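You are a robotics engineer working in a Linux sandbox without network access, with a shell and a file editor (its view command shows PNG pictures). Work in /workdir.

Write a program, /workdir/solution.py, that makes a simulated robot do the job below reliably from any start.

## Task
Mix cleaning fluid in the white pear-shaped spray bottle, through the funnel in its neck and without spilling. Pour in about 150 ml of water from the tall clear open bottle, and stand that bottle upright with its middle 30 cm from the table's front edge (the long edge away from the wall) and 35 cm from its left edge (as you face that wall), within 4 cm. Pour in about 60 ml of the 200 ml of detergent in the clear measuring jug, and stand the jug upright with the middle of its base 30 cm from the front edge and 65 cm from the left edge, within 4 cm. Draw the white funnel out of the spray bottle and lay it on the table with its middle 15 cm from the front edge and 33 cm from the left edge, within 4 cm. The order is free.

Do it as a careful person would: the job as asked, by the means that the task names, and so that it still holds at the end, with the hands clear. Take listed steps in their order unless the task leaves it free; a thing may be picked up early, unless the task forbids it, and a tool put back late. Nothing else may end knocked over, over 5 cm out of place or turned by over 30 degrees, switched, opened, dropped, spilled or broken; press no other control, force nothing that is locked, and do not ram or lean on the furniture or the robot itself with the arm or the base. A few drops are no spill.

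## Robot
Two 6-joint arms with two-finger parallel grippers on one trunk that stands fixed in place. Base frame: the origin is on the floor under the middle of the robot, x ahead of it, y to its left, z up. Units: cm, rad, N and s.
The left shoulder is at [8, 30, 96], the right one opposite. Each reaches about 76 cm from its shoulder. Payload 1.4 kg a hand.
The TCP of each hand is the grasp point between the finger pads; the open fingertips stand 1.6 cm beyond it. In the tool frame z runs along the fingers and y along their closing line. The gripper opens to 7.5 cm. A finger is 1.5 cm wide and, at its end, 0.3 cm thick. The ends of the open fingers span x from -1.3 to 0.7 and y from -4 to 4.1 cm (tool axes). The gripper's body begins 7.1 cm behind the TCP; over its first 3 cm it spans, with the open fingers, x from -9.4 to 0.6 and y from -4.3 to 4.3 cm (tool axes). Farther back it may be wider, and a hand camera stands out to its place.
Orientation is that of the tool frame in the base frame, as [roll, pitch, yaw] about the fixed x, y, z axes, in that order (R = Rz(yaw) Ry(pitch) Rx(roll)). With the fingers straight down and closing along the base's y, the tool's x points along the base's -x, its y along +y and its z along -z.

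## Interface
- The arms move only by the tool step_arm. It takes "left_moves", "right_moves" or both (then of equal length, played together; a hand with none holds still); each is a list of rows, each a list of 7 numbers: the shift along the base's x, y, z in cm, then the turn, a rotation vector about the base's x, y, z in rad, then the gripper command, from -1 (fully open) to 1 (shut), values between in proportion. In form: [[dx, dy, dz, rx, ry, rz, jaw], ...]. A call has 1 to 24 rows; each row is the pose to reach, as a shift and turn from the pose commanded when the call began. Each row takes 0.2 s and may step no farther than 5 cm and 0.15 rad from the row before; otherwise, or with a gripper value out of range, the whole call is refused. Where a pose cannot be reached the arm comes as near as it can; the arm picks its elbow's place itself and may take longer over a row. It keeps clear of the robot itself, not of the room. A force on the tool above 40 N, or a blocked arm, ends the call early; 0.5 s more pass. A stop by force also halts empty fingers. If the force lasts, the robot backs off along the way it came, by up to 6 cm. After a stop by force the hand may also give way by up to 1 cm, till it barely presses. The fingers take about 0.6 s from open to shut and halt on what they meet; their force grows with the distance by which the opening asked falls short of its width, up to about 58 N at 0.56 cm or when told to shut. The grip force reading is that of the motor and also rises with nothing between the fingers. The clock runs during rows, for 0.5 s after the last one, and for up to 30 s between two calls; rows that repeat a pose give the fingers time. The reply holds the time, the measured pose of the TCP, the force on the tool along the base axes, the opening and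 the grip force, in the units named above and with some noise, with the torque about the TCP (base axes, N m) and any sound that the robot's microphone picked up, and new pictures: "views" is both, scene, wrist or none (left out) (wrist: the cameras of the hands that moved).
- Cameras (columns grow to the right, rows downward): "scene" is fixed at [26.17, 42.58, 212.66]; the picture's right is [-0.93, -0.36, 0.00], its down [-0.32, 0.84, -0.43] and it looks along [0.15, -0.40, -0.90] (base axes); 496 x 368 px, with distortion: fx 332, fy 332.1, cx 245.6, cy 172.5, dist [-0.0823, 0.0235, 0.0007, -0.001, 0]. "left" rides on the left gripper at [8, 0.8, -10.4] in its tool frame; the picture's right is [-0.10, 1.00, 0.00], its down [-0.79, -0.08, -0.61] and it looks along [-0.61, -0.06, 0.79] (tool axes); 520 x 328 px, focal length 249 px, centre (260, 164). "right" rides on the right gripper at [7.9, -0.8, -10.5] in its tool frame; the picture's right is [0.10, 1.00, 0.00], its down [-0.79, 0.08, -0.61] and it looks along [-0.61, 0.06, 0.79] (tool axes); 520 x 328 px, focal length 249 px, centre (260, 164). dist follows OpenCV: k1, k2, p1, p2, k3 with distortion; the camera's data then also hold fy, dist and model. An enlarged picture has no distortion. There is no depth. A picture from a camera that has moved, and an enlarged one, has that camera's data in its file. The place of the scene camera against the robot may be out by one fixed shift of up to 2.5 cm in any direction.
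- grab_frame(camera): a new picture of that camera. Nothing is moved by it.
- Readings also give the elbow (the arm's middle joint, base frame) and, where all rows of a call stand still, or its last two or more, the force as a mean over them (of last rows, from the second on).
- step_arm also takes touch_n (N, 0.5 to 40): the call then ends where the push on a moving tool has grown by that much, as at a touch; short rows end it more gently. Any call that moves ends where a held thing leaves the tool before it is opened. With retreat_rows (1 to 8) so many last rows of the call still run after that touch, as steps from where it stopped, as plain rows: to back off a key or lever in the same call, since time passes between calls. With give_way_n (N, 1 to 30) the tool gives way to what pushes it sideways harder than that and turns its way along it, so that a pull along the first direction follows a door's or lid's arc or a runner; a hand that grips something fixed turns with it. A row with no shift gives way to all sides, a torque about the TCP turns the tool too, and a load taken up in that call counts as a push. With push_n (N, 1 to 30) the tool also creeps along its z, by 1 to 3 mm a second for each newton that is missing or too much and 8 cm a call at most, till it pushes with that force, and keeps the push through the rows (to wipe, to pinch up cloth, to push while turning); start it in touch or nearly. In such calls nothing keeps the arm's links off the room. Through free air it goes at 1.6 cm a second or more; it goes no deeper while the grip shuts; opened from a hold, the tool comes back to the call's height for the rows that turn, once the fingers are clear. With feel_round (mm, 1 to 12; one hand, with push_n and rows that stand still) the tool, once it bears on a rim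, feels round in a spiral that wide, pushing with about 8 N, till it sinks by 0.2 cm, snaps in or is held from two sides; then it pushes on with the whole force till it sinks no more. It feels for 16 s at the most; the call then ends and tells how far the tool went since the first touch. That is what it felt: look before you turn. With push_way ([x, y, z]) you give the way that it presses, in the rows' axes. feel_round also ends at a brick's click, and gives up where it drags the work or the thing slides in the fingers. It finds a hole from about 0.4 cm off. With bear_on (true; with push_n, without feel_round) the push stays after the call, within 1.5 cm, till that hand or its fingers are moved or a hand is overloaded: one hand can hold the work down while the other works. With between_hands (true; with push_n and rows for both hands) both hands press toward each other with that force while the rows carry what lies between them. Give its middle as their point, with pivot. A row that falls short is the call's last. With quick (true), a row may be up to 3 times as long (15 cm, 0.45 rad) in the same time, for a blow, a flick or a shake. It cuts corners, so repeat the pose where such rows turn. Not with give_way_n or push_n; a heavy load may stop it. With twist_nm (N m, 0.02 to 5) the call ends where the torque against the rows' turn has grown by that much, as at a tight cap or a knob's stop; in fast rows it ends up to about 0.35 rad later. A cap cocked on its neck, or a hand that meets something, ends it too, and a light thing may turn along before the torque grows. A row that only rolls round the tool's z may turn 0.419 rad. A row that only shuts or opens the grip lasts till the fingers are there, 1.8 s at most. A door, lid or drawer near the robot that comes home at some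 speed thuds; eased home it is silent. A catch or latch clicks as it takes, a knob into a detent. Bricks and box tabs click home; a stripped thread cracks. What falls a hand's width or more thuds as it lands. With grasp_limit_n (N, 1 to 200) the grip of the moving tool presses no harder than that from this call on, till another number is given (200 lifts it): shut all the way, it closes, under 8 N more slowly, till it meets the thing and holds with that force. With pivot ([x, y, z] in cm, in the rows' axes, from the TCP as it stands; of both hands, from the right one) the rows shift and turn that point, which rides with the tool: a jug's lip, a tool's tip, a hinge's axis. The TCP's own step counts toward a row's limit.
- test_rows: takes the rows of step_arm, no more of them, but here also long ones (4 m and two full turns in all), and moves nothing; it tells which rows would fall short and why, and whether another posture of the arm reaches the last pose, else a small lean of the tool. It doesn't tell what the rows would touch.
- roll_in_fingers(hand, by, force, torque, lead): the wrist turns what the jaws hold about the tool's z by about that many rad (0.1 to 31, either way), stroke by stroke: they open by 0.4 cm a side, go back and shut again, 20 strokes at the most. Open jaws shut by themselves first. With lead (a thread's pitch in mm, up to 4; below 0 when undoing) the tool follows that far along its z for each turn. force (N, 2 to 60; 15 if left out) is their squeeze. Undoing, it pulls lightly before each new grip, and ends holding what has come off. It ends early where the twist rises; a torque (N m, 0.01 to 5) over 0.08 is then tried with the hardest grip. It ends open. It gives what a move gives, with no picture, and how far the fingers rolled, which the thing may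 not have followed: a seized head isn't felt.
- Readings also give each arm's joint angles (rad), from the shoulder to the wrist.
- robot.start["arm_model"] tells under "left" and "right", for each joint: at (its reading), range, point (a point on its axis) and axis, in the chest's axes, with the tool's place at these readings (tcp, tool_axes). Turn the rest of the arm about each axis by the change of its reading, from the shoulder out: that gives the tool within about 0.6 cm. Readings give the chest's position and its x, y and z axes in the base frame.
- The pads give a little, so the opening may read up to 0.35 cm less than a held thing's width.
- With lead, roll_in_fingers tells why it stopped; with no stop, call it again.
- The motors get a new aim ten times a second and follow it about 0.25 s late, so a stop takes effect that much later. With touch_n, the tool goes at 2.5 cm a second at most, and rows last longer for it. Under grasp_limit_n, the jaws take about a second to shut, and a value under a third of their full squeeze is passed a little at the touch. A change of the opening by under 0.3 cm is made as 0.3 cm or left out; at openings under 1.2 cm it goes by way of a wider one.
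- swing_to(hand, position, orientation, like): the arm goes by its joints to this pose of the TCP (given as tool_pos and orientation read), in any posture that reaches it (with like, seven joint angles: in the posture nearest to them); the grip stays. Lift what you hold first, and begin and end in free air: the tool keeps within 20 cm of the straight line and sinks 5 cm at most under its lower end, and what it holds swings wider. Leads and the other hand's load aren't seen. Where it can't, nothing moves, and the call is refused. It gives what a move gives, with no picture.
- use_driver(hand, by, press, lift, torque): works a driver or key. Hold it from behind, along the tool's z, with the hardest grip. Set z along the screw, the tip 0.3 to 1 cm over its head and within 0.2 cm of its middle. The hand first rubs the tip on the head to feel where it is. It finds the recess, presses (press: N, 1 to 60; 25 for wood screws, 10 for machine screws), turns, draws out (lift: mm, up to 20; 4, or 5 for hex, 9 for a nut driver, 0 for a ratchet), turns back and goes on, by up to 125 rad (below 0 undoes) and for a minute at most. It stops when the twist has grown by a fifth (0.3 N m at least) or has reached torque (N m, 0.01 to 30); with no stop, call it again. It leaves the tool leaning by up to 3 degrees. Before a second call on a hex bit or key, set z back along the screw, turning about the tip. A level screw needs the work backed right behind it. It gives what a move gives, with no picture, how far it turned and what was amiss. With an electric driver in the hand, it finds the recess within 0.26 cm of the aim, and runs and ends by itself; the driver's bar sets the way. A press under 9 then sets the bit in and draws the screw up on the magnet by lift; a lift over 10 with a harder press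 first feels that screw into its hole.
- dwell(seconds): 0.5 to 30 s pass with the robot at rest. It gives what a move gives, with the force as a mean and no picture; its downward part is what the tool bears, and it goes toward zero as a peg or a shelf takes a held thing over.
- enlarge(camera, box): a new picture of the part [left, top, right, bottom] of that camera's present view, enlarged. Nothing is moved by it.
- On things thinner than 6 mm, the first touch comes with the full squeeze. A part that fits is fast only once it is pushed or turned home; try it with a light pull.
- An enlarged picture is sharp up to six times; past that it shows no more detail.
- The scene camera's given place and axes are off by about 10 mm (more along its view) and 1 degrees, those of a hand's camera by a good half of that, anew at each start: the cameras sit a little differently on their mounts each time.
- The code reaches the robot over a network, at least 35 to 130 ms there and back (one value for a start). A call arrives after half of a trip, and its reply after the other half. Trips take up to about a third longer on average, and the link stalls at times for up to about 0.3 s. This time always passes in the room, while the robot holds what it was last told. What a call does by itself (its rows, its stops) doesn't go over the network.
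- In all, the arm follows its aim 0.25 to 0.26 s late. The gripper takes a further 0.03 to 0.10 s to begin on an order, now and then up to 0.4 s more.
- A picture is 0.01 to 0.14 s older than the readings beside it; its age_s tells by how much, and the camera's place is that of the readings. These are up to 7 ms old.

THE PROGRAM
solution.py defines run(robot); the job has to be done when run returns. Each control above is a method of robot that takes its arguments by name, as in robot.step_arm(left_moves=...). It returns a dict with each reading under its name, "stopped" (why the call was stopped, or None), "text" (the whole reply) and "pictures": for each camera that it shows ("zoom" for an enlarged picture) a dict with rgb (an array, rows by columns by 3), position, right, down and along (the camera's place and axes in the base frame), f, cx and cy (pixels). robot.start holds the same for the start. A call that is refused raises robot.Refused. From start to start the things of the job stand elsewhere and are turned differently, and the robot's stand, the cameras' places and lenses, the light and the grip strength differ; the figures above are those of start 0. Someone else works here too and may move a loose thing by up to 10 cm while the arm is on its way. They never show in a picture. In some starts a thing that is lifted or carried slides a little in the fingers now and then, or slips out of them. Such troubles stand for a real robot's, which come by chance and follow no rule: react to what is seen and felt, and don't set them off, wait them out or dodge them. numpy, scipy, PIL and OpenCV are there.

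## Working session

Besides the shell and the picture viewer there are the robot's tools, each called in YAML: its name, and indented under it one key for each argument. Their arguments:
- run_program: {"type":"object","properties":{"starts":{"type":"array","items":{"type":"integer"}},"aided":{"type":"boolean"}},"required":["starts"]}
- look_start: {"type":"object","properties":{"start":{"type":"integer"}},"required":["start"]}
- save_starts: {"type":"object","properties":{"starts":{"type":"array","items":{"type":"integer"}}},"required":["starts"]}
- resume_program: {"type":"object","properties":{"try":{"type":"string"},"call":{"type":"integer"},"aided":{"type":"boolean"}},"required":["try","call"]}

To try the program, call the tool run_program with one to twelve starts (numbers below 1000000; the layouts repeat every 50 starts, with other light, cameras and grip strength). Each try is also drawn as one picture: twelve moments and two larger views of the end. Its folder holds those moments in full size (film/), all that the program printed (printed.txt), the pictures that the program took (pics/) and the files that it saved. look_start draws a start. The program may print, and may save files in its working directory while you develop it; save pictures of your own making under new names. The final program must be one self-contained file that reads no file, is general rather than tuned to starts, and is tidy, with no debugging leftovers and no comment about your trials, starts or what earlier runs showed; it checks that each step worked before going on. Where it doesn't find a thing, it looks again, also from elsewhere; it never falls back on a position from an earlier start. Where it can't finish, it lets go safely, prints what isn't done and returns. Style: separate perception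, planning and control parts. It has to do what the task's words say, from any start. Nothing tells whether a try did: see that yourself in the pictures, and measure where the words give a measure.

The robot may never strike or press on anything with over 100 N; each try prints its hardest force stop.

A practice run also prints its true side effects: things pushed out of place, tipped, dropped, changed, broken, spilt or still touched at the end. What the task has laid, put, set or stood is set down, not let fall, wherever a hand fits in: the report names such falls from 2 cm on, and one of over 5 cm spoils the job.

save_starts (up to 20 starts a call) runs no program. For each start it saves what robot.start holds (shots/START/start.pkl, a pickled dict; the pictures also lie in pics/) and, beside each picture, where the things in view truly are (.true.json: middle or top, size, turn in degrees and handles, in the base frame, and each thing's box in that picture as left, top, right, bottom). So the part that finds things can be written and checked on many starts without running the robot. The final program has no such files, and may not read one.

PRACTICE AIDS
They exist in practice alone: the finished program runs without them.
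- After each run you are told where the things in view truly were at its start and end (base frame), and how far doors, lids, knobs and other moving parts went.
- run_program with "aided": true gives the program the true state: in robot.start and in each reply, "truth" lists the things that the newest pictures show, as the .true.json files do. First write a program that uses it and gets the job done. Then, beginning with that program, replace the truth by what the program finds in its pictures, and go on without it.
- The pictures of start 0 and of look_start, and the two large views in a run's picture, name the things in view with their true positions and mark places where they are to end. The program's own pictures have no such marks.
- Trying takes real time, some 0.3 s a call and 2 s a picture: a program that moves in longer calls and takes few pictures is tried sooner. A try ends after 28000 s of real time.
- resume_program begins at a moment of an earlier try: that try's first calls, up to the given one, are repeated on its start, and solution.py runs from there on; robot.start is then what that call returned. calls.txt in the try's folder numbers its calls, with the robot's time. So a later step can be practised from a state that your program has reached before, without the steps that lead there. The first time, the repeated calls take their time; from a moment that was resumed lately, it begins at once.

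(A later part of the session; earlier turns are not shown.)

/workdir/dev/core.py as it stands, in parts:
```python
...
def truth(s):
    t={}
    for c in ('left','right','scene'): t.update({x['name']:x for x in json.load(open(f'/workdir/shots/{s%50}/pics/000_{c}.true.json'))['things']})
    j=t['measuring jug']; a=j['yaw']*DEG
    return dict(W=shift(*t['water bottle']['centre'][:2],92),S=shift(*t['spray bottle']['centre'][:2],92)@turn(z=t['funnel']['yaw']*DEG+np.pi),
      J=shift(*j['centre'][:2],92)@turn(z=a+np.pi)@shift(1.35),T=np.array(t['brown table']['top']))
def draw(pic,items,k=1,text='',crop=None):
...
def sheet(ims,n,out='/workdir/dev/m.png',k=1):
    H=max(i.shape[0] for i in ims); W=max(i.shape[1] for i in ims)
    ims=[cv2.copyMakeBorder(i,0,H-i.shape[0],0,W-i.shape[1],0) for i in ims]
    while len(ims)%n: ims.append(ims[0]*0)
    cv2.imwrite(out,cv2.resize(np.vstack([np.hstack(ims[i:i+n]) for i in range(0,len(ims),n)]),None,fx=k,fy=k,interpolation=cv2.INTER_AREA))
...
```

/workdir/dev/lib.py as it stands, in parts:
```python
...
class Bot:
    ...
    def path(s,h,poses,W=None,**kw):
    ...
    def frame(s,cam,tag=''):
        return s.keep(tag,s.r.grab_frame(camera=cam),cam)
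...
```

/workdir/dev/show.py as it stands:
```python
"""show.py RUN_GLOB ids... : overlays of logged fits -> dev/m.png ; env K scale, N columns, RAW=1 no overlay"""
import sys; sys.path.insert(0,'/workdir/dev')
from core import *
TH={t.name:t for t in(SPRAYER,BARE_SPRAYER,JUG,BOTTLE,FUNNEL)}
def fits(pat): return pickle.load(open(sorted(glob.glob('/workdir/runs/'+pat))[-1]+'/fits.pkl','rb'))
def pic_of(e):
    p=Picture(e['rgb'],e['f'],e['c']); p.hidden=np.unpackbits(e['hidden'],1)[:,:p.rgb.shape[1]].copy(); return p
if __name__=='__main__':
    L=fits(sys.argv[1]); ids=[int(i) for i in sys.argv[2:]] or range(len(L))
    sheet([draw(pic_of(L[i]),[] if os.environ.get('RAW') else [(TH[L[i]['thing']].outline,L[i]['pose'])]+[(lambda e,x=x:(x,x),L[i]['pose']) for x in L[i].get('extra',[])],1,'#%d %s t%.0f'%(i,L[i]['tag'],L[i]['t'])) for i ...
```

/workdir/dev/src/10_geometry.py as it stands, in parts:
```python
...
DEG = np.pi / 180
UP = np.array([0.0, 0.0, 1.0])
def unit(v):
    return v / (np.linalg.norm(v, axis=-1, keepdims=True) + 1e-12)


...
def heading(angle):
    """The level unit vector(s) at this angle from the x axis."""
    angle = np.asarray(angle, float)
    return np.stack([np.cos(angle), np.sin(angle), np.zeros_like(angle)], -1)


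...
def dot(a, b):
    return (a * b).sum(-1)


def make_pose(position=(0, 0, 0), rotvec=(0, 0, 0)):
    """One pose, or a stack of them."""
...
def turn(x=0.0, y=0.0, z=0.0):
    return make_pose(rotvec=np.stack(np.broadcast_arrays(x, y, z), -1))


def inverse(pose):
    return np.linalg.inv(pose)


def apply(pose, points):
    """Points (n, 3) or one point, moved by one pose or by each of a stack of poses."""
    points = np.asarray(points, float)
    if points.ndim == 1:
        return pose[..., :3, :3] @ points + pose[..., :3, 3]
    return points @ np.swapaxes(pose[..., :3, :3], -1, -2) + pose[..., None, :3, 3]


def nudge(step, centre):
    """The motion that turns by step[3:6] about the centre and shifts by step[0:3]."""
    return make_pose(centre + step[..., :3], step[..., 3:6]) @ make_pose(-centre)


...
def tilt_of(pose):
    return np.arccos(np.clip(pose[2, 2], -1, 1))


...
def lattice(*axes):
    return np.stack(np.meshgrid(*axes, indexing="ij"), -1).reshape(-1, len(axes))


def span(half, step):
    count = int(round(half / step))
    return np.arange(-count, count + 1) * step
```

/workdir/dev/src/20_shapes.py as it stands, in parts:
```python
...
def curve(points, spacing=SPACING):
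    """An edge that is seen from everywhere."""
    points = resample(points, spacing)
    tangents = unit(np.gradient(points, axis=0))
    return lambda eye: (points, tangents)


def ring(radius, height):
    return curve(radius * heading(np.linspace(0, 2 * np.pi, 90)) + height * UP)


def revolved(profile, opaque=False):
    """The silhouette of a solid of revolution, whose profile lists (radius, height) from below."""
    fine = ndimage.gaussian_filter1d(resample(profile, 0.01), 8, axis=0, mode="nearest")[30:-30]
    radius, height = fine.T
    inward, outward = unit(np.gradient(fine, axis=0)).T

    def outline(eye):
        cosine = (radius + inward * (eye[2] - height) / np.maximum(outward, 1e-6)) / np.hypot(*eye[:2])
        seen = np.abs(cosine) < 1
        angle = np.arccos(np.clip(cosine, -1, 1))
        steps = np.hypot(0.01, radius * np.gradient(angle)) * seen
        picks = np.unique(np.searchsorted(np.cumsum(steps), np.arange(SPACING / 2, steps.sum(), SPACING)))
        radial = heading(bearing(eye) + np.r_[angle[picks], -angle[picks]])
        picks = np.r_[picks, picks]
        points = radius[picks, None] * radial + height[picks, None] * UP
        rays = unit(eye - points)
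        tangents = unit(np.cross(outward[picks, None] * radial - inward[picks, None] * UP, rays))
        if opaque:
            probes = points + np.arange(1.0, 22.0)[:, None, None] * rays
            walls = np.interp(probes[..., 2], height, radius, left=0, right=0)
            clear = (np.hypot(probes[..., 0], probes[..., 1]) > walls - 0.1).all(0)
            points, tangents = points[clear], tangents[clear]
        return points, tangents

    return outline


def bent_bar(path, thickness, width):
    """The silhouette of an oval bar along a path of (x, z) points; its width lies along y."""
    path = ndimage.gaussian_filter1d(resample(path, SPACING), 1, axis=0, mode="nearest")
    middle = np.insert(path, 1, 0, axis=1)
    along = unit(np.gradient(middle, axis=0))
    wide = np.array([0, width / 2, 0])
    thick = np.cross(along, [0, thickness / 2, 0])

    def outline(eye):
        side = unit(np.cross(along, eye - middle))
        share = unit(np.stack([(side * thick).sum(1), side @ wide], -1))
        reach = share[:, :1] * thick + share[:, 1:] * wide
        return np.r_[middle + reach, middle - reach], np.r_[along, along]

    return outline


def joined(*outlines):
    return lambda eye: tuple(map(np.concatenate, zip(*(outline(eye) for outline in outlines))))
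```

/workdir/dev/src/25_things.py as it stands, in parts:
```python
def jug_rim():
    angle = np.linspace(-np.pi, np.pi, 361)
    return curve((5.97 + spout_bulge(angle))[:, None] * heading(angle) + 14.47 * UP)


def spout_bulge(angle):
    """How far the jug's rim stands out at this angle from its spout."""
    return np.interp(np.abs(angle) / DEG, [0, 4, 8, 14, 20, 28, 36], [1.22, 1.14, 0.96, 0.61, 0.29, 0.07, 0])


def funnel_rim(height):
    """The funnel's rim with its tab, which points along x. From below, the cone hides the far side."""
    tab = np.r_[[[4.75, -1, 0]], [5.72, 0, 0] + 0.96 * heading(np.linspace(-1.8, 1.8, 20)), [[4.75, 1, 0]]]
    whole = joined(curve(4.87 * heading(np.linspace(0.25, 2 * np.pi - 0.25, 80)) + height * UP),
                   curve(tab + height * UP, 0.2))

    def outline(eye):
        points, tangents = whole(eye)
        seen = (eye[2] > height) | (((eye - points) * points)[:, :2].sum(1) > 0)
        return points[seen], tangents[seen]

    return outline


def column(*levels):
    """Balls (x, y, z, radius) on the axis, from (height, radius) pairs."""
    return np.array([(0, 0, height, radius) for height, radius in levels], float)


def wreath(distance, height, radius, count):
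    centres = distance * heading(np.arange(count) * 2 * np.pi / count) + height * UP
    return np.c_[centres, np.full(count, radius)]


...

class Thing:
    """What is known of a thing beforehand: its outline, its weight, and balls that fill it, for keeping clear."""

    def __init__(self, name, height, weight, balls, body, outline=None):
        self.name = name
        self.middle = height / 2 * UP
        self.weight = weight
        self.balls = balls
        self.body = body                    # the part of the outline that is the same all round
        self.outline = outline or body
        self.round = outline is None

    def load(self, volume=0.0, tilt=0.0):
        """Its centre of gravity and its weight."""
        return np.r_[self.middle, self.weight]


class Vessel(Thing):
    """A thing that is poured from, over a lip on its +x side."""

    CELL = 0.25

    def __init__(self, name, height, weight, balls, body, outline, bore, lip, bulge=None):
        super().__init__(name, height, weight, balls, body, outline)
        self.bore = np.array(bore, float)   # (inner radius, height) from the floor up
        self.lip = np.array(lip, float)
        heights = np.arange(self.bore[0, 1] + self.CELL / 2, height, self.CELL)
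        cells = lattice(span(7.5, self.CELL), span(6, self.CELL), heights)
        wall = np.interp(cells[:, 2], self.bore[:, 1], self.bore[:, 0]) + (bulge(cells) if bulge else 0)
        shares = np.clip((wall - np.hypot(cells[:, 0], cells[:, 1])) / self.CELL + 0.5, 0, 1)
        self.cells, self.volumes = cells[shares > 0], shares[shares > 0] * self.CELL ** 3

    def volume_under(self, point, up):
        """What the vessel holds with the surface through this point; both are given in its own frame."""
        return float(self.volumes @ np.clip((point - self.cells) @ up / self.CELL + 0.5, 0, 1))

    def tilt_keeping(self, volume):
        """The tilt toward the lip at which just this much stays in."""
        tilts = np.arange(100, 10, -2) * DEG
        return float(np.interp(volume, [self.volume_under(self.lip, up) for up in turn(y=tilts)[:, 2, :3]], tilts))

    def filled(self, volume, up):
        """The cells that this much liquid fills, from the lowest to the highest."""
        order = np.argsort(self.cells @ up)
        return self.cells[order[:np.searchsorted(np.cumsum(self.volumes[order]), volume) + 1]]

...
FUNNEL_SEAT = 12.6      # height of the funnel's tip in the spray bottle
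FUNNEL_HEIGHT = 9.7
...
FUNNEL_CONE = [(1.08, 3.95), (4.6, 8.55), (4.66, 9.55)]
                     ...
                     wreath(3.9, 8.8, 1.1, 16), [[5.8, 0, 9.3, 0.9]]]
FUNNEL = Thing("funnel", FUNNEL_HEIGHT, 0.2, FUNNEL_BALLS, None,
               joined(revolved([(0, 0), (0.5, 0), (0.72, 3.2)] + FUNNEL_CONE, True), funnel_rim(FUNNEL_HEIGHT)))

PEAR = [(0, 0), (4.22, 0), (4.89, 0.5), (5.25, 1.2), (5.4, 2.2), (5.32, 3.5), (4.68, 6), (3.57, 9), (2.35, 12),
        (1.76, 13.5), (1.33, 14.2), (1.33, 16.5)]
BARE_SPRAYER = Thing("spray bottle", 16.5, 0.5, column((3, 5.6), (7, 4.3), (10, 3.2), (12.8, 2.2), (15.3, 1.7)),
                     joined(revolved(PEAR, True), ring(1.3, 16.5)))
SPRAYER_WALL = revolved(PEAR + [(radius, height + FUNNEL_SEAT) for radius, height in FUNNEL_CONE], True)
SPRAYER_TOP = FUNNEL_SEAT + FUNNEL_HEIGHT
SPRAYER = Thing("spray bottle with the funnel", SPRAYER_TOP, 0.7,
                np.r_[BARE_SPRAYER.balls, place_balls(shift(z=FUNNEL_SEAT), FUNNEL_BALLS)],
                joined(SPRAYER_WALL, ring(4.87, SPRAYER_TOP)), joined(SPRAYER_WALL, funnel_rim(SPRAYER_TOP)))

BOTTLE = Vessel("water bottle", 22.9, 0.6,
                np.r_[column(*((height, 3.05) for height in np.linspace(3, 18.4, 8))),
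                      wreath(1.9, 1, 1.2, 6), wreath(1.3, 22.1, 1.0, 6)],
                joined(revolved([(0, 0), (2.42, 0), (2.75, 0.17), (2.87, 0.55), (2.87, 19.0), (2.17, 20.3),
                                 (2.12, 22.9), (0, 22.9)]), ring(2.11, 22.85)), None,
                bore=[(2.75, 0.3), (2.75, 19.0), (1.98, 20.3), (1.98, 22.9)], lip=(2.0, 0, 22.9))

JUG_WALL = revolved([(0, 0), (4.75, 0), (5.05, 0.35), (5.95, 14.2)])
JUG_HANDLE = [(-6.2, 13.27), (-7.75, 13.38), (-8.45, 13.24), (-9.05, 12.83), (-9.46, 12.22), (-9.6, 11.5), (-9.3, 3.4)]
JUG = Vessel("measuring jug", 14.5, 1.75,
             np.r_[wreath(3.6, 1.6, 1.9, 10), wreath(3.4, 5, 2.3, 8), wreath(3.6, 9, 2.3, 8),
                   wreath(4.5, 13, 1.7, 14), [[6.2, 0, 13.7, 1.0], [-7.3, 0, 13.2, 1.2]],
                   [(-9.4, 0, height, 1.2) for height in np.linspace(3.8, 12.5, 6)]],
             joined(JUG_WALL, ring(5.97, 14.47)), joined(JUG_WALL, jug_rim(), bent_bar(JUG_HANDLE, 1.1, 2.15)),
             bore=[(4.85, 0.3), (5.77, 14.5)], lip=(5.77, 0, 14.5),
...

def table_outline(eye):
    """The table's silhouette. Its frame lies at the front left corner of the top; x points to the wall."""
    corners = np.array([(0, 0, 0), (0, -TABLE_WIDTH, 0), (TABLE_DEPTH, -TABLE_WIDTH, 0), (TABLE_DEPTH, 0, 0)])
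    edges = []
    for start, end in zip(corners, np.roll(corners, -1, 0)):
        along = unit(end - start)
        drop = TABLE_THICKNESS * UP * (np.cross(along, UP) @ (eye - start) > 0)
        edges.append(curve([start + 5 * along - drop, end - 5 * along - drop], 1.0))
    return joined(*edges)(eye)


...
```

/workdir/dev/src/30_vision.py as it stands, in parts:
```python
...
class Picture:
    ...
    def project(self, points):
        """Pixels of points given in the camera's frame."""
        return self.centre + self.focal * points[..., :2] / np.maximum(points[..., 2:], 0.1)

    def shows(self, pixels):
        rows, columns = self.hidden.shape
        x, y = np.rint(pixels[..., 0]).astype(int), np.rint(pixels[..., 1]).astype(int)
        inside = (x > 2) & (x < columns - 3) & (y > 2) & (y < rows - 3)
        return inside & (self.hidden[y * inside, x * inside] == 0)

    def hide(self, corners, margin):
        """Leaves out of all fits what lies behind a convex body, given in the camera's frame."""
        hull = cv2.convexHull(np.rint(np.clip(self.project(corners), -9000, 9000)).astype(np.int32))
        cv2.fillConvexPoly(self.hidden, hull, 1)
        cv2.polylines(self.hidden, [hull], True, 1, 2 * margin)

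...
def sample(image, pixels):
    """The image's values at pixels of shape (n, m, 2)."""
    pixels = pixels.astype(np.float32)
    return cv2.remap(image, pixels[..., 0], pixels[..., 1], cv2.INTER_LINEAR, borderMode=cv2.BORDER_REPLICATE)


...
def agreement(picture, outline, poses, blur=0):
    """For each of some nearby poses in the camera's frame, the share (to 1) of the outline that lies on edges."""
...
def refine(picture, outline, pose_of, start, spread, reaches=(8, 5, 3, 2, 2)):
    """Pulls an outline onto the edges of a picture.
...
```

View /workdir/dev/m.png

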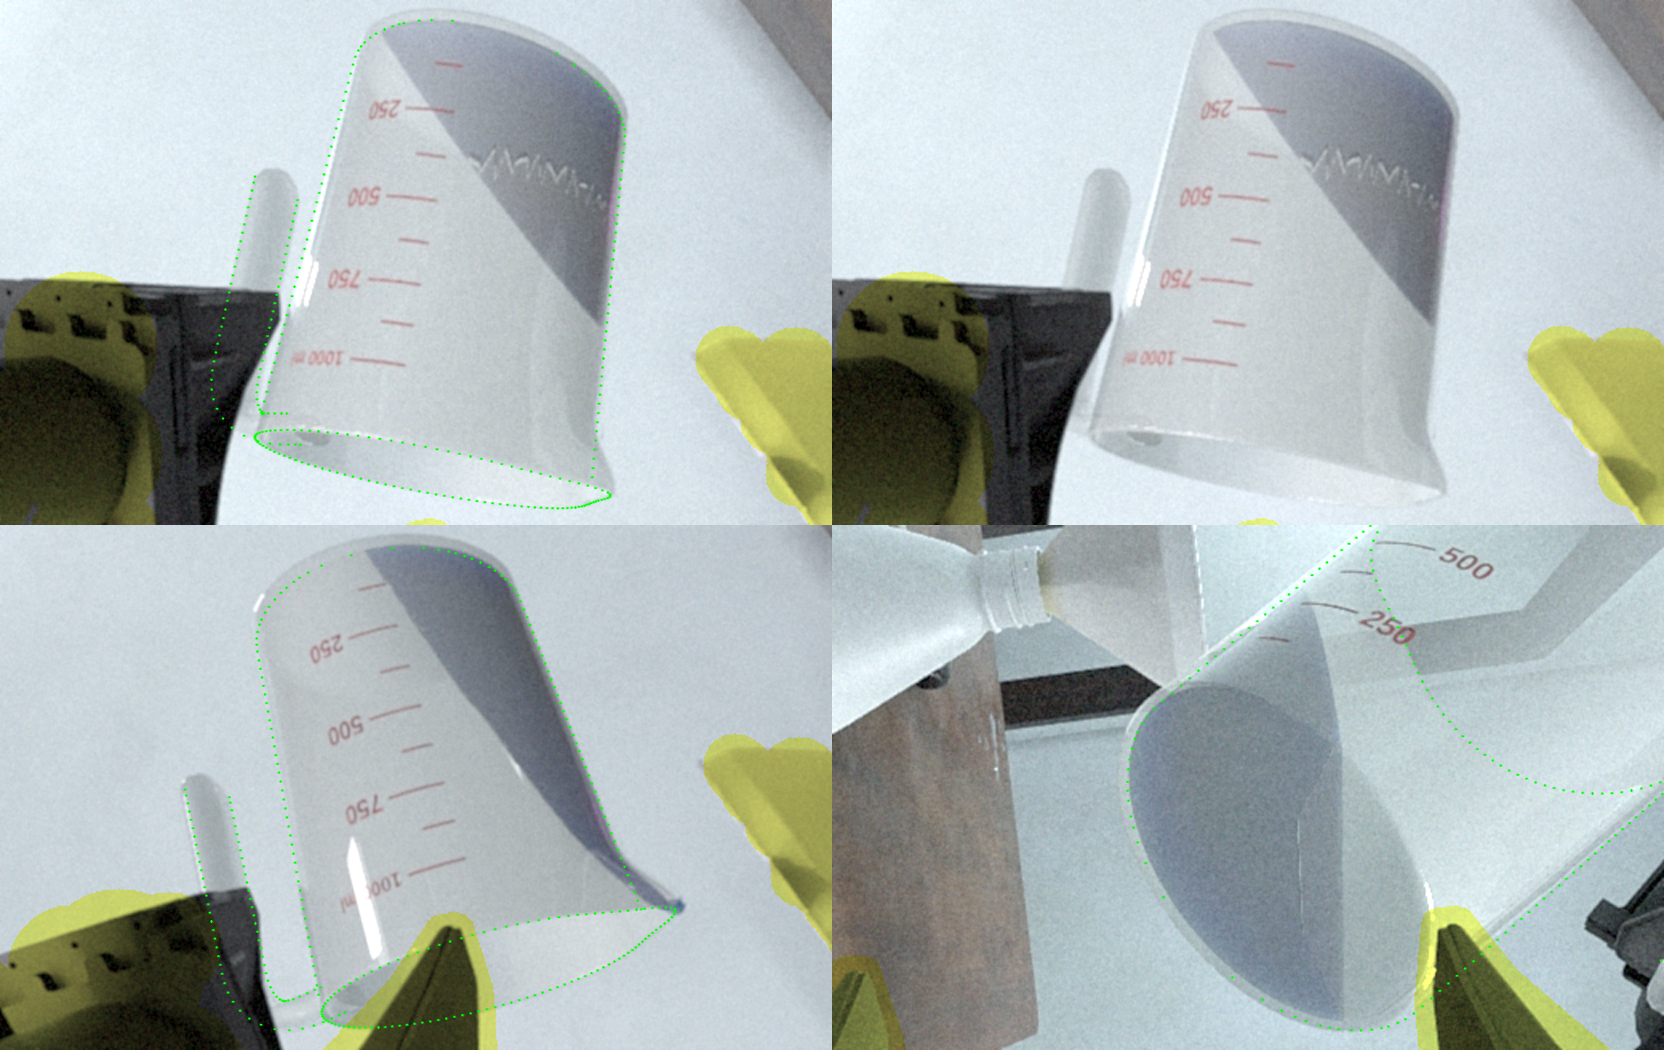

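```bash
cd /workdir && cp -r dev/src dev/src_014 && python - <<'P'
p='dev/src/20_shapes.py'; s=open(p).read()
s=s.replace('def revolved(profile, opaque=False):','def revolved(profile):')
a=s.index('        rays = unit(eye - points)'); b=s.index('def bent_bar')
s=s[:a]+'''        return points, unit(np.cross(outward[picks, None] * radial - inward[picks, None] * UP, eye - points))

    return outline


def solid(profile, *details):
    """An opaque solid of revolution, and as much of the details as it does not hide."""
    whole = joined(revolved(profile), *details)
    radius, height = np.transpose(profile)

    def outline(eye):
        points, tangents = whole(eye)
        probes = points + np.arange(1.0, 22.0)[:, None, None] * unit(eye - points)
        walls = np.interp(probes[..., 2], height, radius, left=0, right=0)
        clear = (np.hypot(probes[..., 0], probes[..., 1]) > walls - 0.1).all(0)
        return points[clear], tangents[clear]

    return outline


'''+s[b:]
s+='''

def part_of(outline, test):
    """Those points of an outline for which test(points, eye) holds."""
    def part(eye):
        points, tangents = outline(eye)
        kept = test(points, eye)
        return points[kept], tangents[kept]

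    return part
'''
open(p,'w').write(s)
p='dev/src/25_things.py'; s=open(p).read()
a=s.index('def funnel_rim'); b=s.index('def column')
s=s[:a]+'''def funnel_rim(height):
    """The funnel's rim with its tab, which points along x."""
    tab = np.r_[[[4.75, -1, 0]], [5.72, 0, 0] + 0.96 * heading(np.linspace(-1.8, 1.8, 20)), [[4.75, 1, 0]]]
    return joined(curve(4.87 * heading(np.linspace(0.25, 2 * np.pi - 0.25, 80)) + height * UP),
                  curve(tab + height * UP, 0.2))


'''+s[b:]
s=s.replace('joined(revolved([(0, 0), (0.5, 0), (0.72, 3.2)] + FUNNEL_CONE, True), funnel_rim(FUNNEL_HEIGHT)))','solid([(0, 0), (0.5, 0), (0.72, 3.2)] + FUNNEL_CONE, funnel_rim(FUNNEL_HEIGHT)))')
s=s.replace('joined(revolved(PEAR, True), ring(1.3, 16.5)))','solid(PEAR, ring(1.3, 16.5)))')
s=s.replace('SPRAYER_WALL = revolved(PEAR + [(radius, height + FUNNEL_SEAT) for radius, height in FUNNEL_CONE], True)','SPRAYER_WALL = PEAR + [(radius, height + FUNNEL_SEAT) for radius, height in FUNNEL_CONE]')
s=s.replace('joined(SPRAYER_WALL, ring(4.87, SPRAYER_TOP)), joined(SPRAYER_WALL, funnel_rim(SPRAYER_TOP)))','solid(SPRAYER_WALL, ring(4.87, SPRAYER_TOP)), solid(SPRAYER_WALL, funnel_rim(SPRAYER_TOP)))')
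open(p,'w').write(s)
P
cat > dev/jugfit.py <<'P'
import sys; sys.path.insert(0,'/workdir/dev')
from show import *
V=[]
for s in (1,2,5):
    L=fits('014_start%d'%s)
    for i,e in enumerate(L):
        if e['thing']==JUG.name and e['tag'] in('left','liq') and 'place' in e and tilt_of(e['place'])>.5: V.append([pic_of(e),e['pose'],e['place'][2,:3],s,i])
print(len(V))
names='xt xb zt th w r0 c0 r1 rr rz zf i0 i1'.split()
def ol(a,up):
    xt,xb,zt,th,w,r0,c0,r1,rr,rz,zf,i0,i1=a
    H=[(-6.2,zt-.11),(xt+1.85,zt),(xt+1.15,zt-.14),(xt+.55,zt-.55),(xt+.14,zt-1.16),(xt,zt-1.88),(xb,3.4)]
    ang=np.linspace(-np.pi,np.pi,361); d=JUG.filled(160,up)[-1]@up
    outer=solid([(0,0),(r0-c0,0),(r0,c0),(r1,14.4)],curve((rr+spout_bulge(ang))[:,None]*heading(ang)+rz*UP),bent_bar(H,th,w))
    return joined(part_of(outer,lambda p,e:p@up>d),part_of(revolved([(0,zf),(i0,zf),(i1,14.5)]),lambda p,e:p@up<d))
a=np.array([-9.7,-9.3,13.3,1.1,2.2,5.05,.3,5.95,5.97,14.47,.38,4.8,5.77])
def score(a,upd=False):
    Q=[]
    for v in V:
        pic,g,up=v[:3]; o=ol(a,up); m=apply(g,JUG.middle); x,q=refine(pic,o,lambda x:nudge(x,m)@g,np.zeros(6),[2]*3+[5*DEG]*3,(8,6,4,4,3,3,2) if upd else (4,3,2)); Q.append(agreement(pic,o,(nudge(x,m)@g)[None],1)[0])
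        if upd: v[1]=nudge(x,m)@g
    return np.mean(Q)
print(score(a,1))
for it in range(4):
    for k in range(len(a)):
        if names[k]=='rz': continue
        d=np.eye(len(a))[k]*.07; s0,s1,s2=score(a-d),score(a),score(a+d); a=a+d*np.clip((s2-s0)/max(2*(2*s1-s0-s2),1e-4),-1,1)
    print(dict(zip(names,a.round(2).tolist())),score(a,1))
sheet([draw(v[0],[(ol(a,v[2]),v[1])],1.6) for v in V if (v[3],v[4]) in((5,37),(5,38),(2,31),(1,31))],2)
P
time python dev/jugfit.py
```

```text
30
0.5498788963718976
{'xt': -9.65, 'xb': -9.37, 'zt': 13.34, 'th': 1.17, 'w': 2.27, 'r0': 4.98, 'c0': 0.23, 'r1': 5.88, 'rr': 5.93, 'rz': 14.47, 'zf': 0.31, 'i0': 4.79, 'i1': 5.78} 0.5782077599590633
{'xt': -9.61, 'xb': -9.37, 'zt': 13.37, 'th': 1.16, 'w': 2.31, 'r0': 4.94, 'c0': 0.16, 'r1': 5.84, 'rr': 5.86, 'rz': 14.47, 'zf': 0.33, 'i0': 4.78, 'i1': 5.77} 0.5950615021512775
{'xt': -9.68, 'xb': -9.42, 'zt': 13.38, 'th': 1.13, 'w': 2.33, 'r0': 4.92, 'c0': 0.09, 'r1': 5.8, 'rr': 5.84, 'rz': 14.47, 'zf': 0.4, 'i0': 4.8, 'i1': 5.75} 0.5983689493239
{'xt': -9.61, 'xb': -9.45, 'zt': 13.38, 'th': 1.13, 'w': 2.3, 'r0': 4.89, 'c0': 0.02, 'r1': 5.76, 'rr': 5.77, 'rz': 14.47, 'zf': 0.39, 'i0': 4.8, 'i1': 5.75} 0.6085681352130162
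real	0m41.318s
user	0m41.013s
sys	0m0.167s
```

View /workdir/dev/m.png

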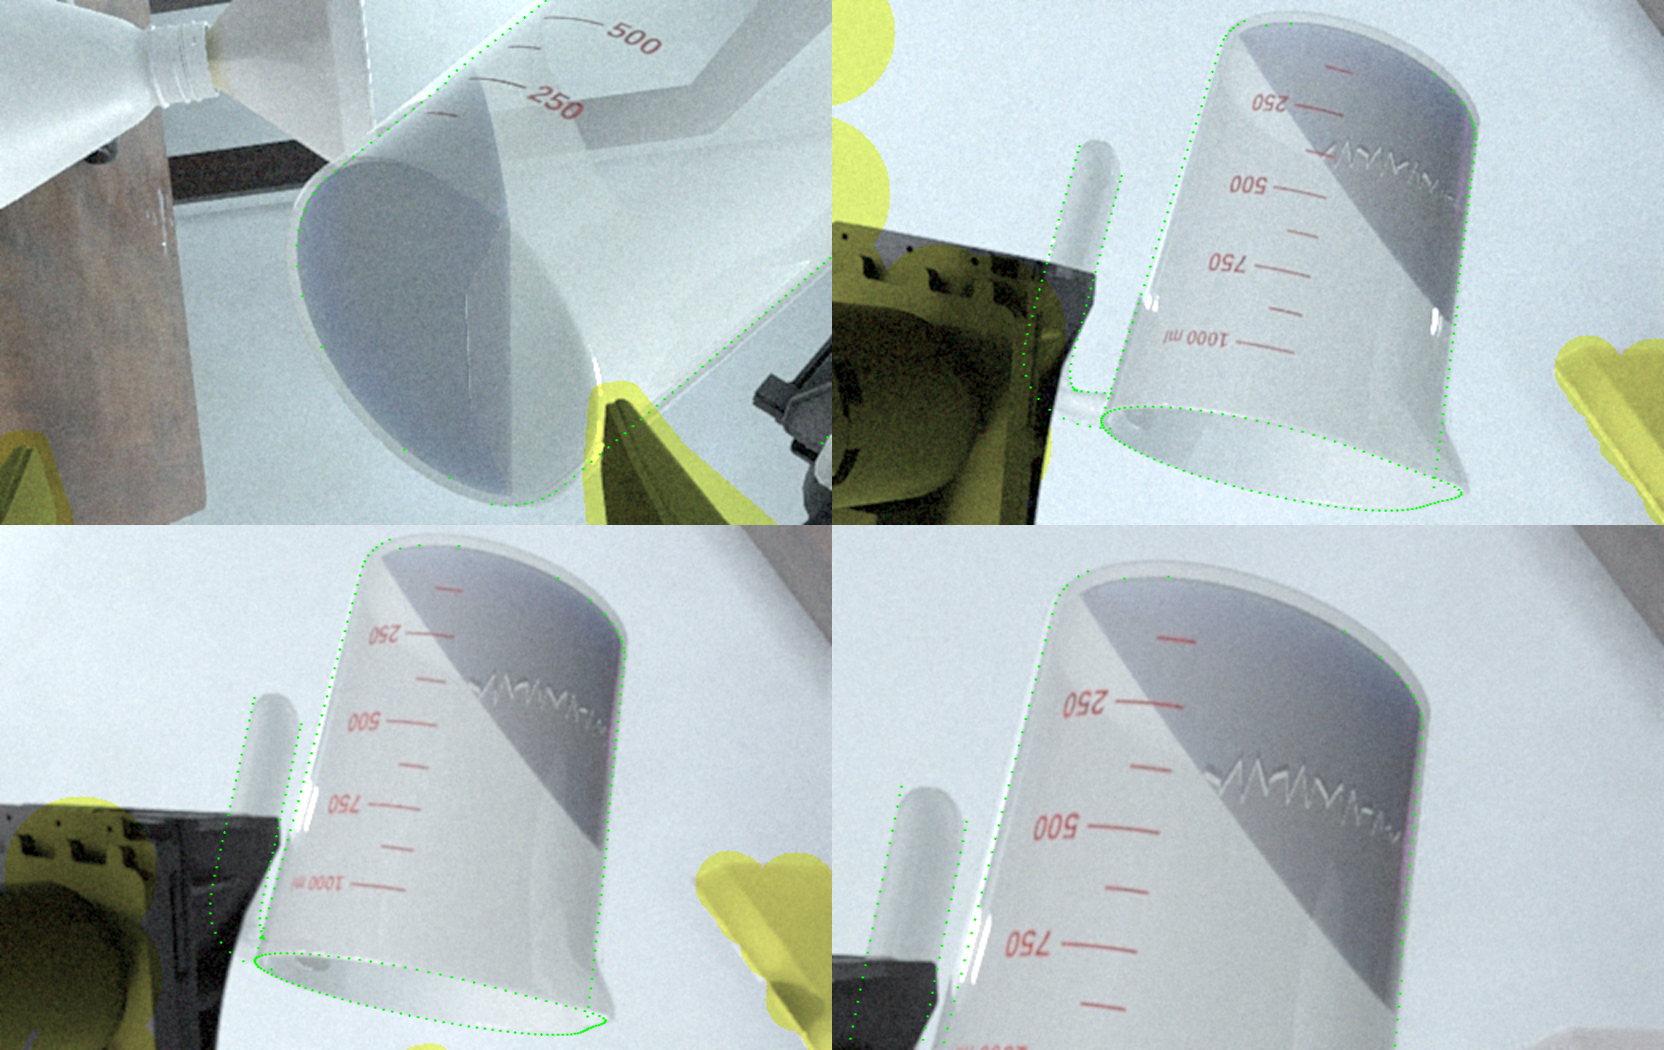

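```bash
cd /workdir && cat > dev/jugfit.py <<'P'
import sys; sys.path.insert(0,'/workdir/dev')
from show import *
V=[]
for s in (1,2,5,6):
    L=fits('014_start%d'%s)
    for i,e in enumerate(L):
        if e['thing']==JUG.name and e['tag'] in('left','liq','right'):
            err=None
            if e['tag']=='left' and i+1<len(L) and L[i+1]['tag']=='liq':
                sp=[x for x in L[:i] if x['thing']==SPRAYER.name and x['tag']!='scene'][-1]; cam=e['place']@inverse(e['pose'])
                err=apply(inverse(cam),apply(cam@sp['pose'],22.3*UP)+np.array(L[i+1]['true']['centre'])-apply(truth(s)['S'],22.3*UP))
            if e['tag']=='left' and err is None: continue
            V.append([pic_of(e),e['pose'],err,s,i,e['tag']])
print(len(V))
names='xt xb zt th w rr rz zf i0 i1 sp'.split()
def ol(a):
    xt,xb,zt,th,w,rr,rz,zf,i0,i1,sp=a
    H=[(-6.2,zt-.11),(xt+1.85,zt),(xt+1.15,zt-.14),(xt+.55,zt-.55),(xt+.14,zt-1.16),(xt,zt-1.88),(xb,3.4)]
    ang=np.linspace(-np.pi,np.pi,361)
    return solid([(i0,zf),(i1,14.4)],ring(i0,zf),curve((rr+sp*spout_bulge(ang))[:,None]*heading(ang)+rz*UP),bent_bar(H,th,w))
a=np.array([-9.7,-9.35,13.35,1.1,2.25,5.88,14.47,.38,4.8,5.77,1.05])
def score(a,upd=False):
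    Q=[]; o=ol(a)
    for v in V:
        pic,g=v[:2]; m=apply(g,JUG.middle); x,q=refine(pic,o,lambda x:nudge(x,m)@g,np.zeros(6),[2]*3+[5*DEG]*3,(8,6,4,4,3,3,2) if upd else (4,3,2)); Q.append(agreement(pic,o,(nudge(x,m)@g)[None],1)[0])
        if upd: v[1]=nudge(x,m)@g; v[6:]=[q]
    return np.mean(Q)
def depth(): return np.array([np.linalg.norm(apply(v[1],(-1.35,0,7.2)))-np.linalg.norm(v[2]) for v in V if v[2] is not None])
print(score(a,1),depth()); print(np.array([v[6] for v in V if v[5]=='right']))
for it in range(3):
    for k in range(len(a)):
        if names[k] in('rz','zf'): continue
        d=np.eye(len(a))[k]*.06; s0,s1,s2=score(a-d),score(a),score(a+d); a=a+d*np.clip((s2-s0)/max(2*(2*s1-s0-s2),1e-4),-1,1)
    print(dict(zip(names,a.round(2).tolist())),score(a,1),depth())
print(np.array([v[6] for v in V if v[5]=='right']))
sheet([draw(v[0],[(ol(a),v[1])],1.3) for v in V if (v[3],v[4]) in((5,37),(5,34),(2,28),(1,30))],2)
P
time python dev/jugfit.py
```

```text
48
0.5880433474666752 [0.37 0.33 0.43 0.39 0.17 0.42 0.09 0.39 0.44 0.62 0.62 0.6 ]
[0.61 0.65 0.69 0.37 0.5  0.52 0.48 0.41 0.54 0.71 0.74 0.55 0.61 0.64 0.59 0.54 0.62 0.64 0.64 0.68 0.68 0.58 0.59 0.57]
{'xt': -9.64, 'xb': -9.34, 'zt': 13.31, 'th': 1.04, 'w': 2.31, 'rr': 5.85, 'rz': 14.47, 'zf': 0.38, 'i0': 4.83, 'i1': 5.83, 'sp': 1.05} 0.5944637220742416 [0.34 0.27 0.34 0.37 0.2  0.45 0.12 0.43 0.45 0.65 0.65 0.64]
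{'xt': -9.66, 'xb': -9.28, 'zt': 13.32, 'th': 1.05, 'w': 2.36, 'rr': 5.83, 'rz': 14.47, 'zf': 0.38, 'i0': 4.8, 'i1': 5.82, 'sp': 1.08} 0.5927101080188342 [0.26 0.2  0.29 0.29 0.13 0.39 0.06 0.37 0.41 0.6  0.6  0.59]
{'xt': -9.6, 'xb': -9.34, 'zt': 13.38, 'th': 1.02, 'w': 2.33, 'rr': 5.79, 'rz': 14.47, 'zf': 0.38, 'i0': 4.86, 'i1': 5.82, 'sp': 1.14} 0.5974850561847513 [0.28 0.2  0.3  0.32 0.25 0.5  0.17 0.47 0.47 0.68 0.68 0.67]
[0.63 0.64 0.7  0.4  0.52 0.53 0.5  0.41 0.57 0.71 0.76 0.61 0.67 0.66 0.63 0.59 0.65 0.65 0.65 0.73 0.72 0.6  0.61 0.6 ]
real	0m20.358s
user	0m20.216s
sys	0m0.237s
```

View /workdir/dev/m.png

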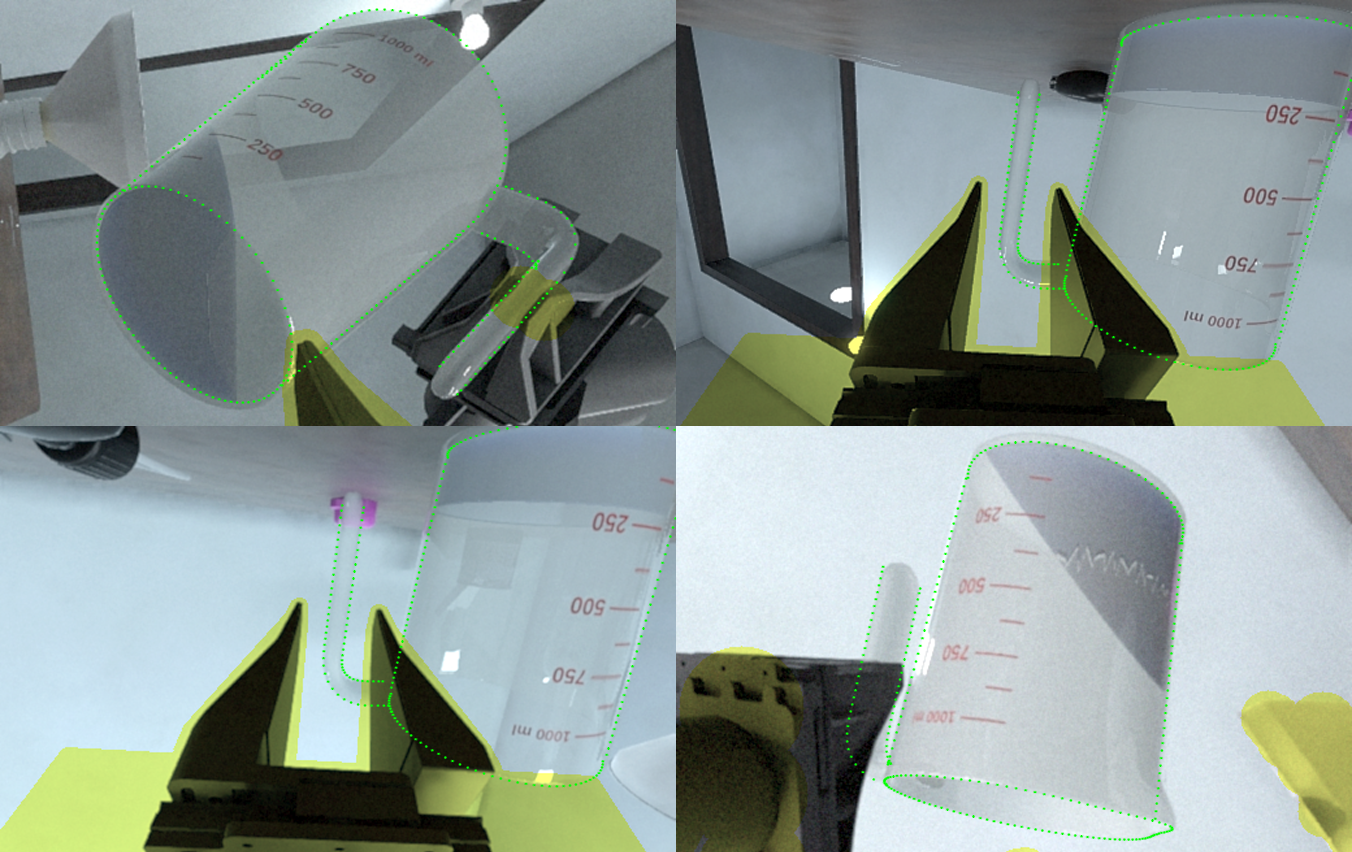

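```bash
cd /workdir && python - <<'P'
p='dev/src/25_things.py'; s=open(p).read()
s=s.replace('''def jug_rim():
    angle = np.linspace(-np.pi, np.pi, 361)
    return curve((5.97 + spout_bulge(angle))[:, None] * heading(angle) + 14.47 * UP)
''','''def jug_rim(radius, height):
    """The jug's rim with its spout, which points along x."""
    angle = np.linspace(-np.pi, np.pi, 361)
    return curve((radius + spout_bulge(angle))[:, None] * heading(angle) + height * UP)
''')
a=s.index('class Thing'); b=s.index('    def volume_under')
s=s[:a]+'''class Thing:
    """What is known of a thing beforehand: its outline, its weight, and balls that fill it, for keeping clear."""

    def __init__(self, name, height, weight, balls, outline, body=None, side_view=None):
        self.name = name
        self.middle = height / 2 * UP
        self.weight = weight
        self.balls = balls
        self.outline = outline
        self.round = body is None
        self.body = body or outline             # the part of the outline that is the same all round
        self.side_view = side_view or outline   # the edges that show best from near by, against the wall

    def load(self, volume=0.0, tilt=0.0):
        """Its centre of gravity and its weight."""
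        return np.r_[self.middle, self.weight]


class Vessel(Thing):
    """A thing that is poured from, over a lip on its +x side."""

    CELL = 0.25

    def __init__(self, *traits, bore, **views):
        super().__init__(*traits, **views)
        self.bore = np.array(bore, float)       # (inner radius, height) from the floor up to the lip
        self.lip = np.insert(self.bore[-1], 1, 0)
        heights = np.arange(self.bore[0, 1] + self.CELL / 2, self.lip[2], self.CELL)
        cells = lattice(span(6, self.CELL), span(6, self.CELL), heights)
        shares = np.clip((self.radius_at(cells[:, 2]) - np.hypot(cells[:, 0], cells[:, 1])) / self.CELL + 0.5, 0, 1)
        self.cells, self.volumes = cells[shares > 0], shares[shares > 0] * self.CELL ** 3

    def radius_at(self, heights):
        return np.interp(heights, self.bore[:, 1], self.bore[:, 0])

    def waterlines(self, levels, up):
        """For each level, measured along up: the loop in which that surface meets the wall and the floor."""
        around, levels = heading(np.arange(0, 360, 4) * DEG), np.reshape(levels, (-1, 1))
        radii = self.bore[0, 0]
        for _ in range(3):
            heights = np.maximum((levels - radii * (around @ up)) / up[2], self.bore[0, 1])
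            radii = self.radius_at(heights)
        points = radii[..., None] * around + heights[..., None] * UP
        slope = up * [1, 1, 0]
        return points - (points @ up - levels)[..., None] * slope / max(slope @ slope, 0.01)

'''+s[b:]
s=s.replace('''    def volume_under(self, point, up):
        """What the vessel holds with the surface through this point; both are given in its own frame."""
        return float(self.volumes @ np.clip((point - self.cells) @ up / self.CELL + 0.5, 0, 1))
''','''    def volume_under(self, level, up):
        """What the vessel holds up to this level; up is given in its own frame."""
        return float(self.volumes @ np.clip((level - self.cells @ up) / self.CELL + 0.5, 0, 1))

    def capacity(self, tilt):
        """What stays in at this tilt toward the lip."""
        up = turn(y=tilt)[2, :3]
        return self.volume_under(self.lip @ up, up)
''')
s=s.replace('[self.volume_under(self.lip, up) for up in turn(y=tilts)[:, 2, :3]]','[self.capacity(tilt) for tilt in tilts]')
s=s.replace('FUNNEL_BALLS, None,\n','FUNNEL_BALLS,\n')
s=s.replace('solid(SPRAYER_WALL, ring(4.87, SPRAYER_TOP)), solid(SPRAYER_WALL, funnel_rim(SPRAYER_TOP)))','solid(SPRAYER_WALL, funnel_rim(SPRAYER_TOP)), body=solid(SPRAYER_WALL, ring(4.87, SPRAYER_TOP)))')
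s=s.replace('''ring(2.11, 22.85)), None,
                bore=[(2.75, 0.3), (2.75, 19.0), (1.98, 20.3), (1.98, 22.9)], lip=(2.0, 0, 22.9))''','''ring(2.11, 22.85)),
                bore=[(2.75, 0.3), (2.75, 19.0), (2.0, 20.3), (2.0, 22.9)])''')
a=s.index('JUG_WALL ='); b=s.index('def table_outline')
s=s[:a]+'''JUG_WALL = [(0, 0), (4.75, 0), (5.05, 0.35), (5.95, 14.2)]
JUG_BORE = [(4.78, 0.45), (5.76, 14.4)]
JUG_HANDLE = bent_bar([(-6.2, 13.22), (-7.8, 13.33), (-8.5, 13.2), (-9.1, 12.8), (-9.5, 12.2), (-9.63, 11.5),
                       (-9.3, 3.4)], 1.05, 2.25)
JUG = Vessel("measuring jug", 14.5, 1.75,
             np.r_[wreath(3.6, 1.6, 1.9, 10), wreath(3.4, 5, 2.3, 8), wreath(3.6, 9, 2.3, 8),
                   wreath(4.5, 13, 1.7, 14), [[6.2, 0, 13.7, 1.0], [-7.3, 0, 13.2, 1.2]],
                   [(-9.4, 0, height, 1.2) for height in np.linspace(3.8, 12.5, 6)]],
             solid(JUG_WALL, jug_rim(5.97, 14.47), JUG_HANDLE), body=solid(JUG_WALL, ring(5.97, 14.47)),
             side_view=solid(JUG_BORE, ring(*JUG_BORE[0]), jug_rim(5.82, 14.42), JUG_HANDLE), bore=JUG_BORE)


'''+s[b:]
open(p,'w').write(s)
P
cat > dev/src/32_gauge.py <<'P'
def read_gauge(picture, vessel, view, up, expected, doubt):
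    """How much the vessel holds, and how clearly (to 1) that shows: the picture darkens at the liquid's upper edge.

    view is the vessel's pose in the camera's frame; up is given in the vessel's frame.
    """
    step, eye = 0.025, inverse(view)[:3, 3]
    low, high = (vessel.filled(max(expected + 3 * side * doubt, 20), up)[-1] for side in (-1, 1))
    offsets = span((high - low) @ up / 2 + 0.5, step)
    middle = vessel.waterlines((low + high) @ up / 2, up)[0].mean(0)
    shades = np.log(cv2.GaussianBlur(picture.rgb.mean(2), (0, 0), 1) + 5)
    readings = []
    for lean in make_pose(rotvec=span(5 * DEG, 1 * DEG)[:, None] * unit(eye - middle)):
        normal = apply(lean, up)
        levels = middle @ normal + offsets
        lines = vessel.waterlines(levels, normal)
        pixels = picture.project(apply(view, lines))
        facing = dot(np.cross(np.gradient(lines, axis=1), normal), unit(eye - lines))
        widths = np.maximum(facing * np.sign(eye @ normal - levels)[:, None] * -1, 0)
        shown = widths * picture.shows(pixels)
        strip = ndimage.median_filter(sample(shades, pixels), (21, 1))      # takes out print and glints
        rise = np.tanh(ndimage.gaussian_filter1d(strip, 2.5, axis=0, order=1) / 0.012)
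        clearness = (rise * shown).sum(1) / (0.7 * shown.sum(1) + 0.3 * widths.sum(1) + 1e-6)
        volumes = np.interp(levels, levels[::8], [vessel.volume_under(level, normal) for level in levels[::8]])
        merits = clearness - 0.02 * ((volumes - expected) / doubt) ** 2
        readings.append(np.c_[merits, volumes, clearness])
    merits, volumes, clearness = np.concatenate(readings).T
    best = merits.argmax()
    weights = np.exp((merits - merits[best]) / 0.03) * (np.abs(volumes - volumes[best]) < 8)
    return float(np.average(volumes, weights=weights)), float(clearness[best])
P
cat > dev/g2.py <<'P'
import sys,time; sys.path.insert(0,'/workdir/dev')
from show import *
for r in ('013_start0','014_start1','014_start2','014_start5','014_start6'):
    L=fits(r); print(r); side=L[0]['tag']
    for i,e in enumerate(L):
        if e['thing']==BOTTLE.name and e['tag']==side and 'place' in e:
            t=time.time(); print('  W',i,'%.0f q%.2f'%read_gauge(pic_of(e),BOTTLE,e['pose'],e['place'][2,:3],300 if i<10 else 170,45),'%.1fs'%(time.time()-t))
        if e['thing']==JUG.name and e['tag']=='liq':
            o=''
            for k in(i-1,i):
                f=L[k]; pic=pic_of(f); g=f['pose']; m=apply(g,JUG.middle)
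                for rep in range(3 if k<i else 1):
                    x0=np.random.default_rng(rep).normal(0,1,6)*([.2]*3+[1*DEG]*3)
                    x,q=refine(pic,JUG.side_view,lambda x:nudge(x+x0,m)@g,np.zeros(6),[1]*3+[4*DEG]*3,(10,7,5,3,3,2)); v=nudge(x+x0,m)@g
                    up=(f['place']@inverse(g)@v)[2,:3]
                    o+=' | q%.2f  %.1f c%.2f'%(q,*read_gauge(pic,JUG,v,up,e['expected'],25))
            print('  J',i,o)
P
python dev/g2.py
```

```text
013_start0
  W 3 308 q0.56 0.2s
  W 21 169 q0.42 0.2s
014_start1
  W 4 293 q0.78 0.2s
  W 24 169 q0.48 0.2s
  J 31  | q0.69  205.2 c0.95 | q0.69  205.0 c0.95 | q0.69  205.3 c0.95 | q0.63  207.4 c0.96
  J 36  | q0.71  169.9 c0.95 | q0.71  169.9 c0.95 | q0.71  169.9 c0.95 | q0.65  171.5 c0.96
  J 41  | q0.70  143.2 c0.94 | q0.70  143.4 c0.94 | q0.70  143.4 c0.94 | q0.63  144.2 c0.94
  J 46  | q0.68  135.9 c0.94 | q0.68  135.9 c0.94 | q0.68  135.9 c0.94 | q0.63  137.3 c0.95
014_start2
  W 2 286 q0.70 0.2s
  W 22 119 q0.73 0.2s
  J 32  | q0.64  202.7 c0.94 | q0.64  202.7 c0.94 | q0.64  202.7 c0.94 | q0.66  212.9 c0.94
  J 37  | q0.63  155.7 c0.89 | q0.63  155.6 c0.90 | q0.63  155.6 c0.90 | q0.64  163.4 c0.90
  J 42  | q0.64  135.3 c0.95 | q0.64  135.4 c0.95 | q0.64  135.4 c0.95 | q0.68  141.5 c0.95
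  J 47  | q0.63  135.6 c0.95 | q0.63  135.6 c0.95 | q0.63  135.6 c0.95 | q0.65  142.3 c0.96
014_start5
  W 3 287 q0.89 0.2s
  W 24 234 q0.38 0.2s
  J 38  | q0.65  207.1 c0.96 | q0.65  207.0 c0.96 | q0.65  206.6 c0.96 | q0.72  210.0 c0.96
  J 43  | q0.65  148.8 c0.96 | q0.66  148.8 c0.96 | q0.66  148.8 c0.96 | q0.71  150.9 c0.95
  J 48  | q0.66  135.1 c0.94 | q0.66  135.0 c0.94 | q0.66  135.0 c0.94 | q0.69  138.1 c0.94
  J 53  | q0.67  124.2 c0.95 | q0.67  124.2 c0.95 | q0.67  124.2 c0.95 | q0.70  127.7 c0.95
014_start6
  W 4 317 q0.77 0.2s
  W 24 202 q0.82 0.2s
```

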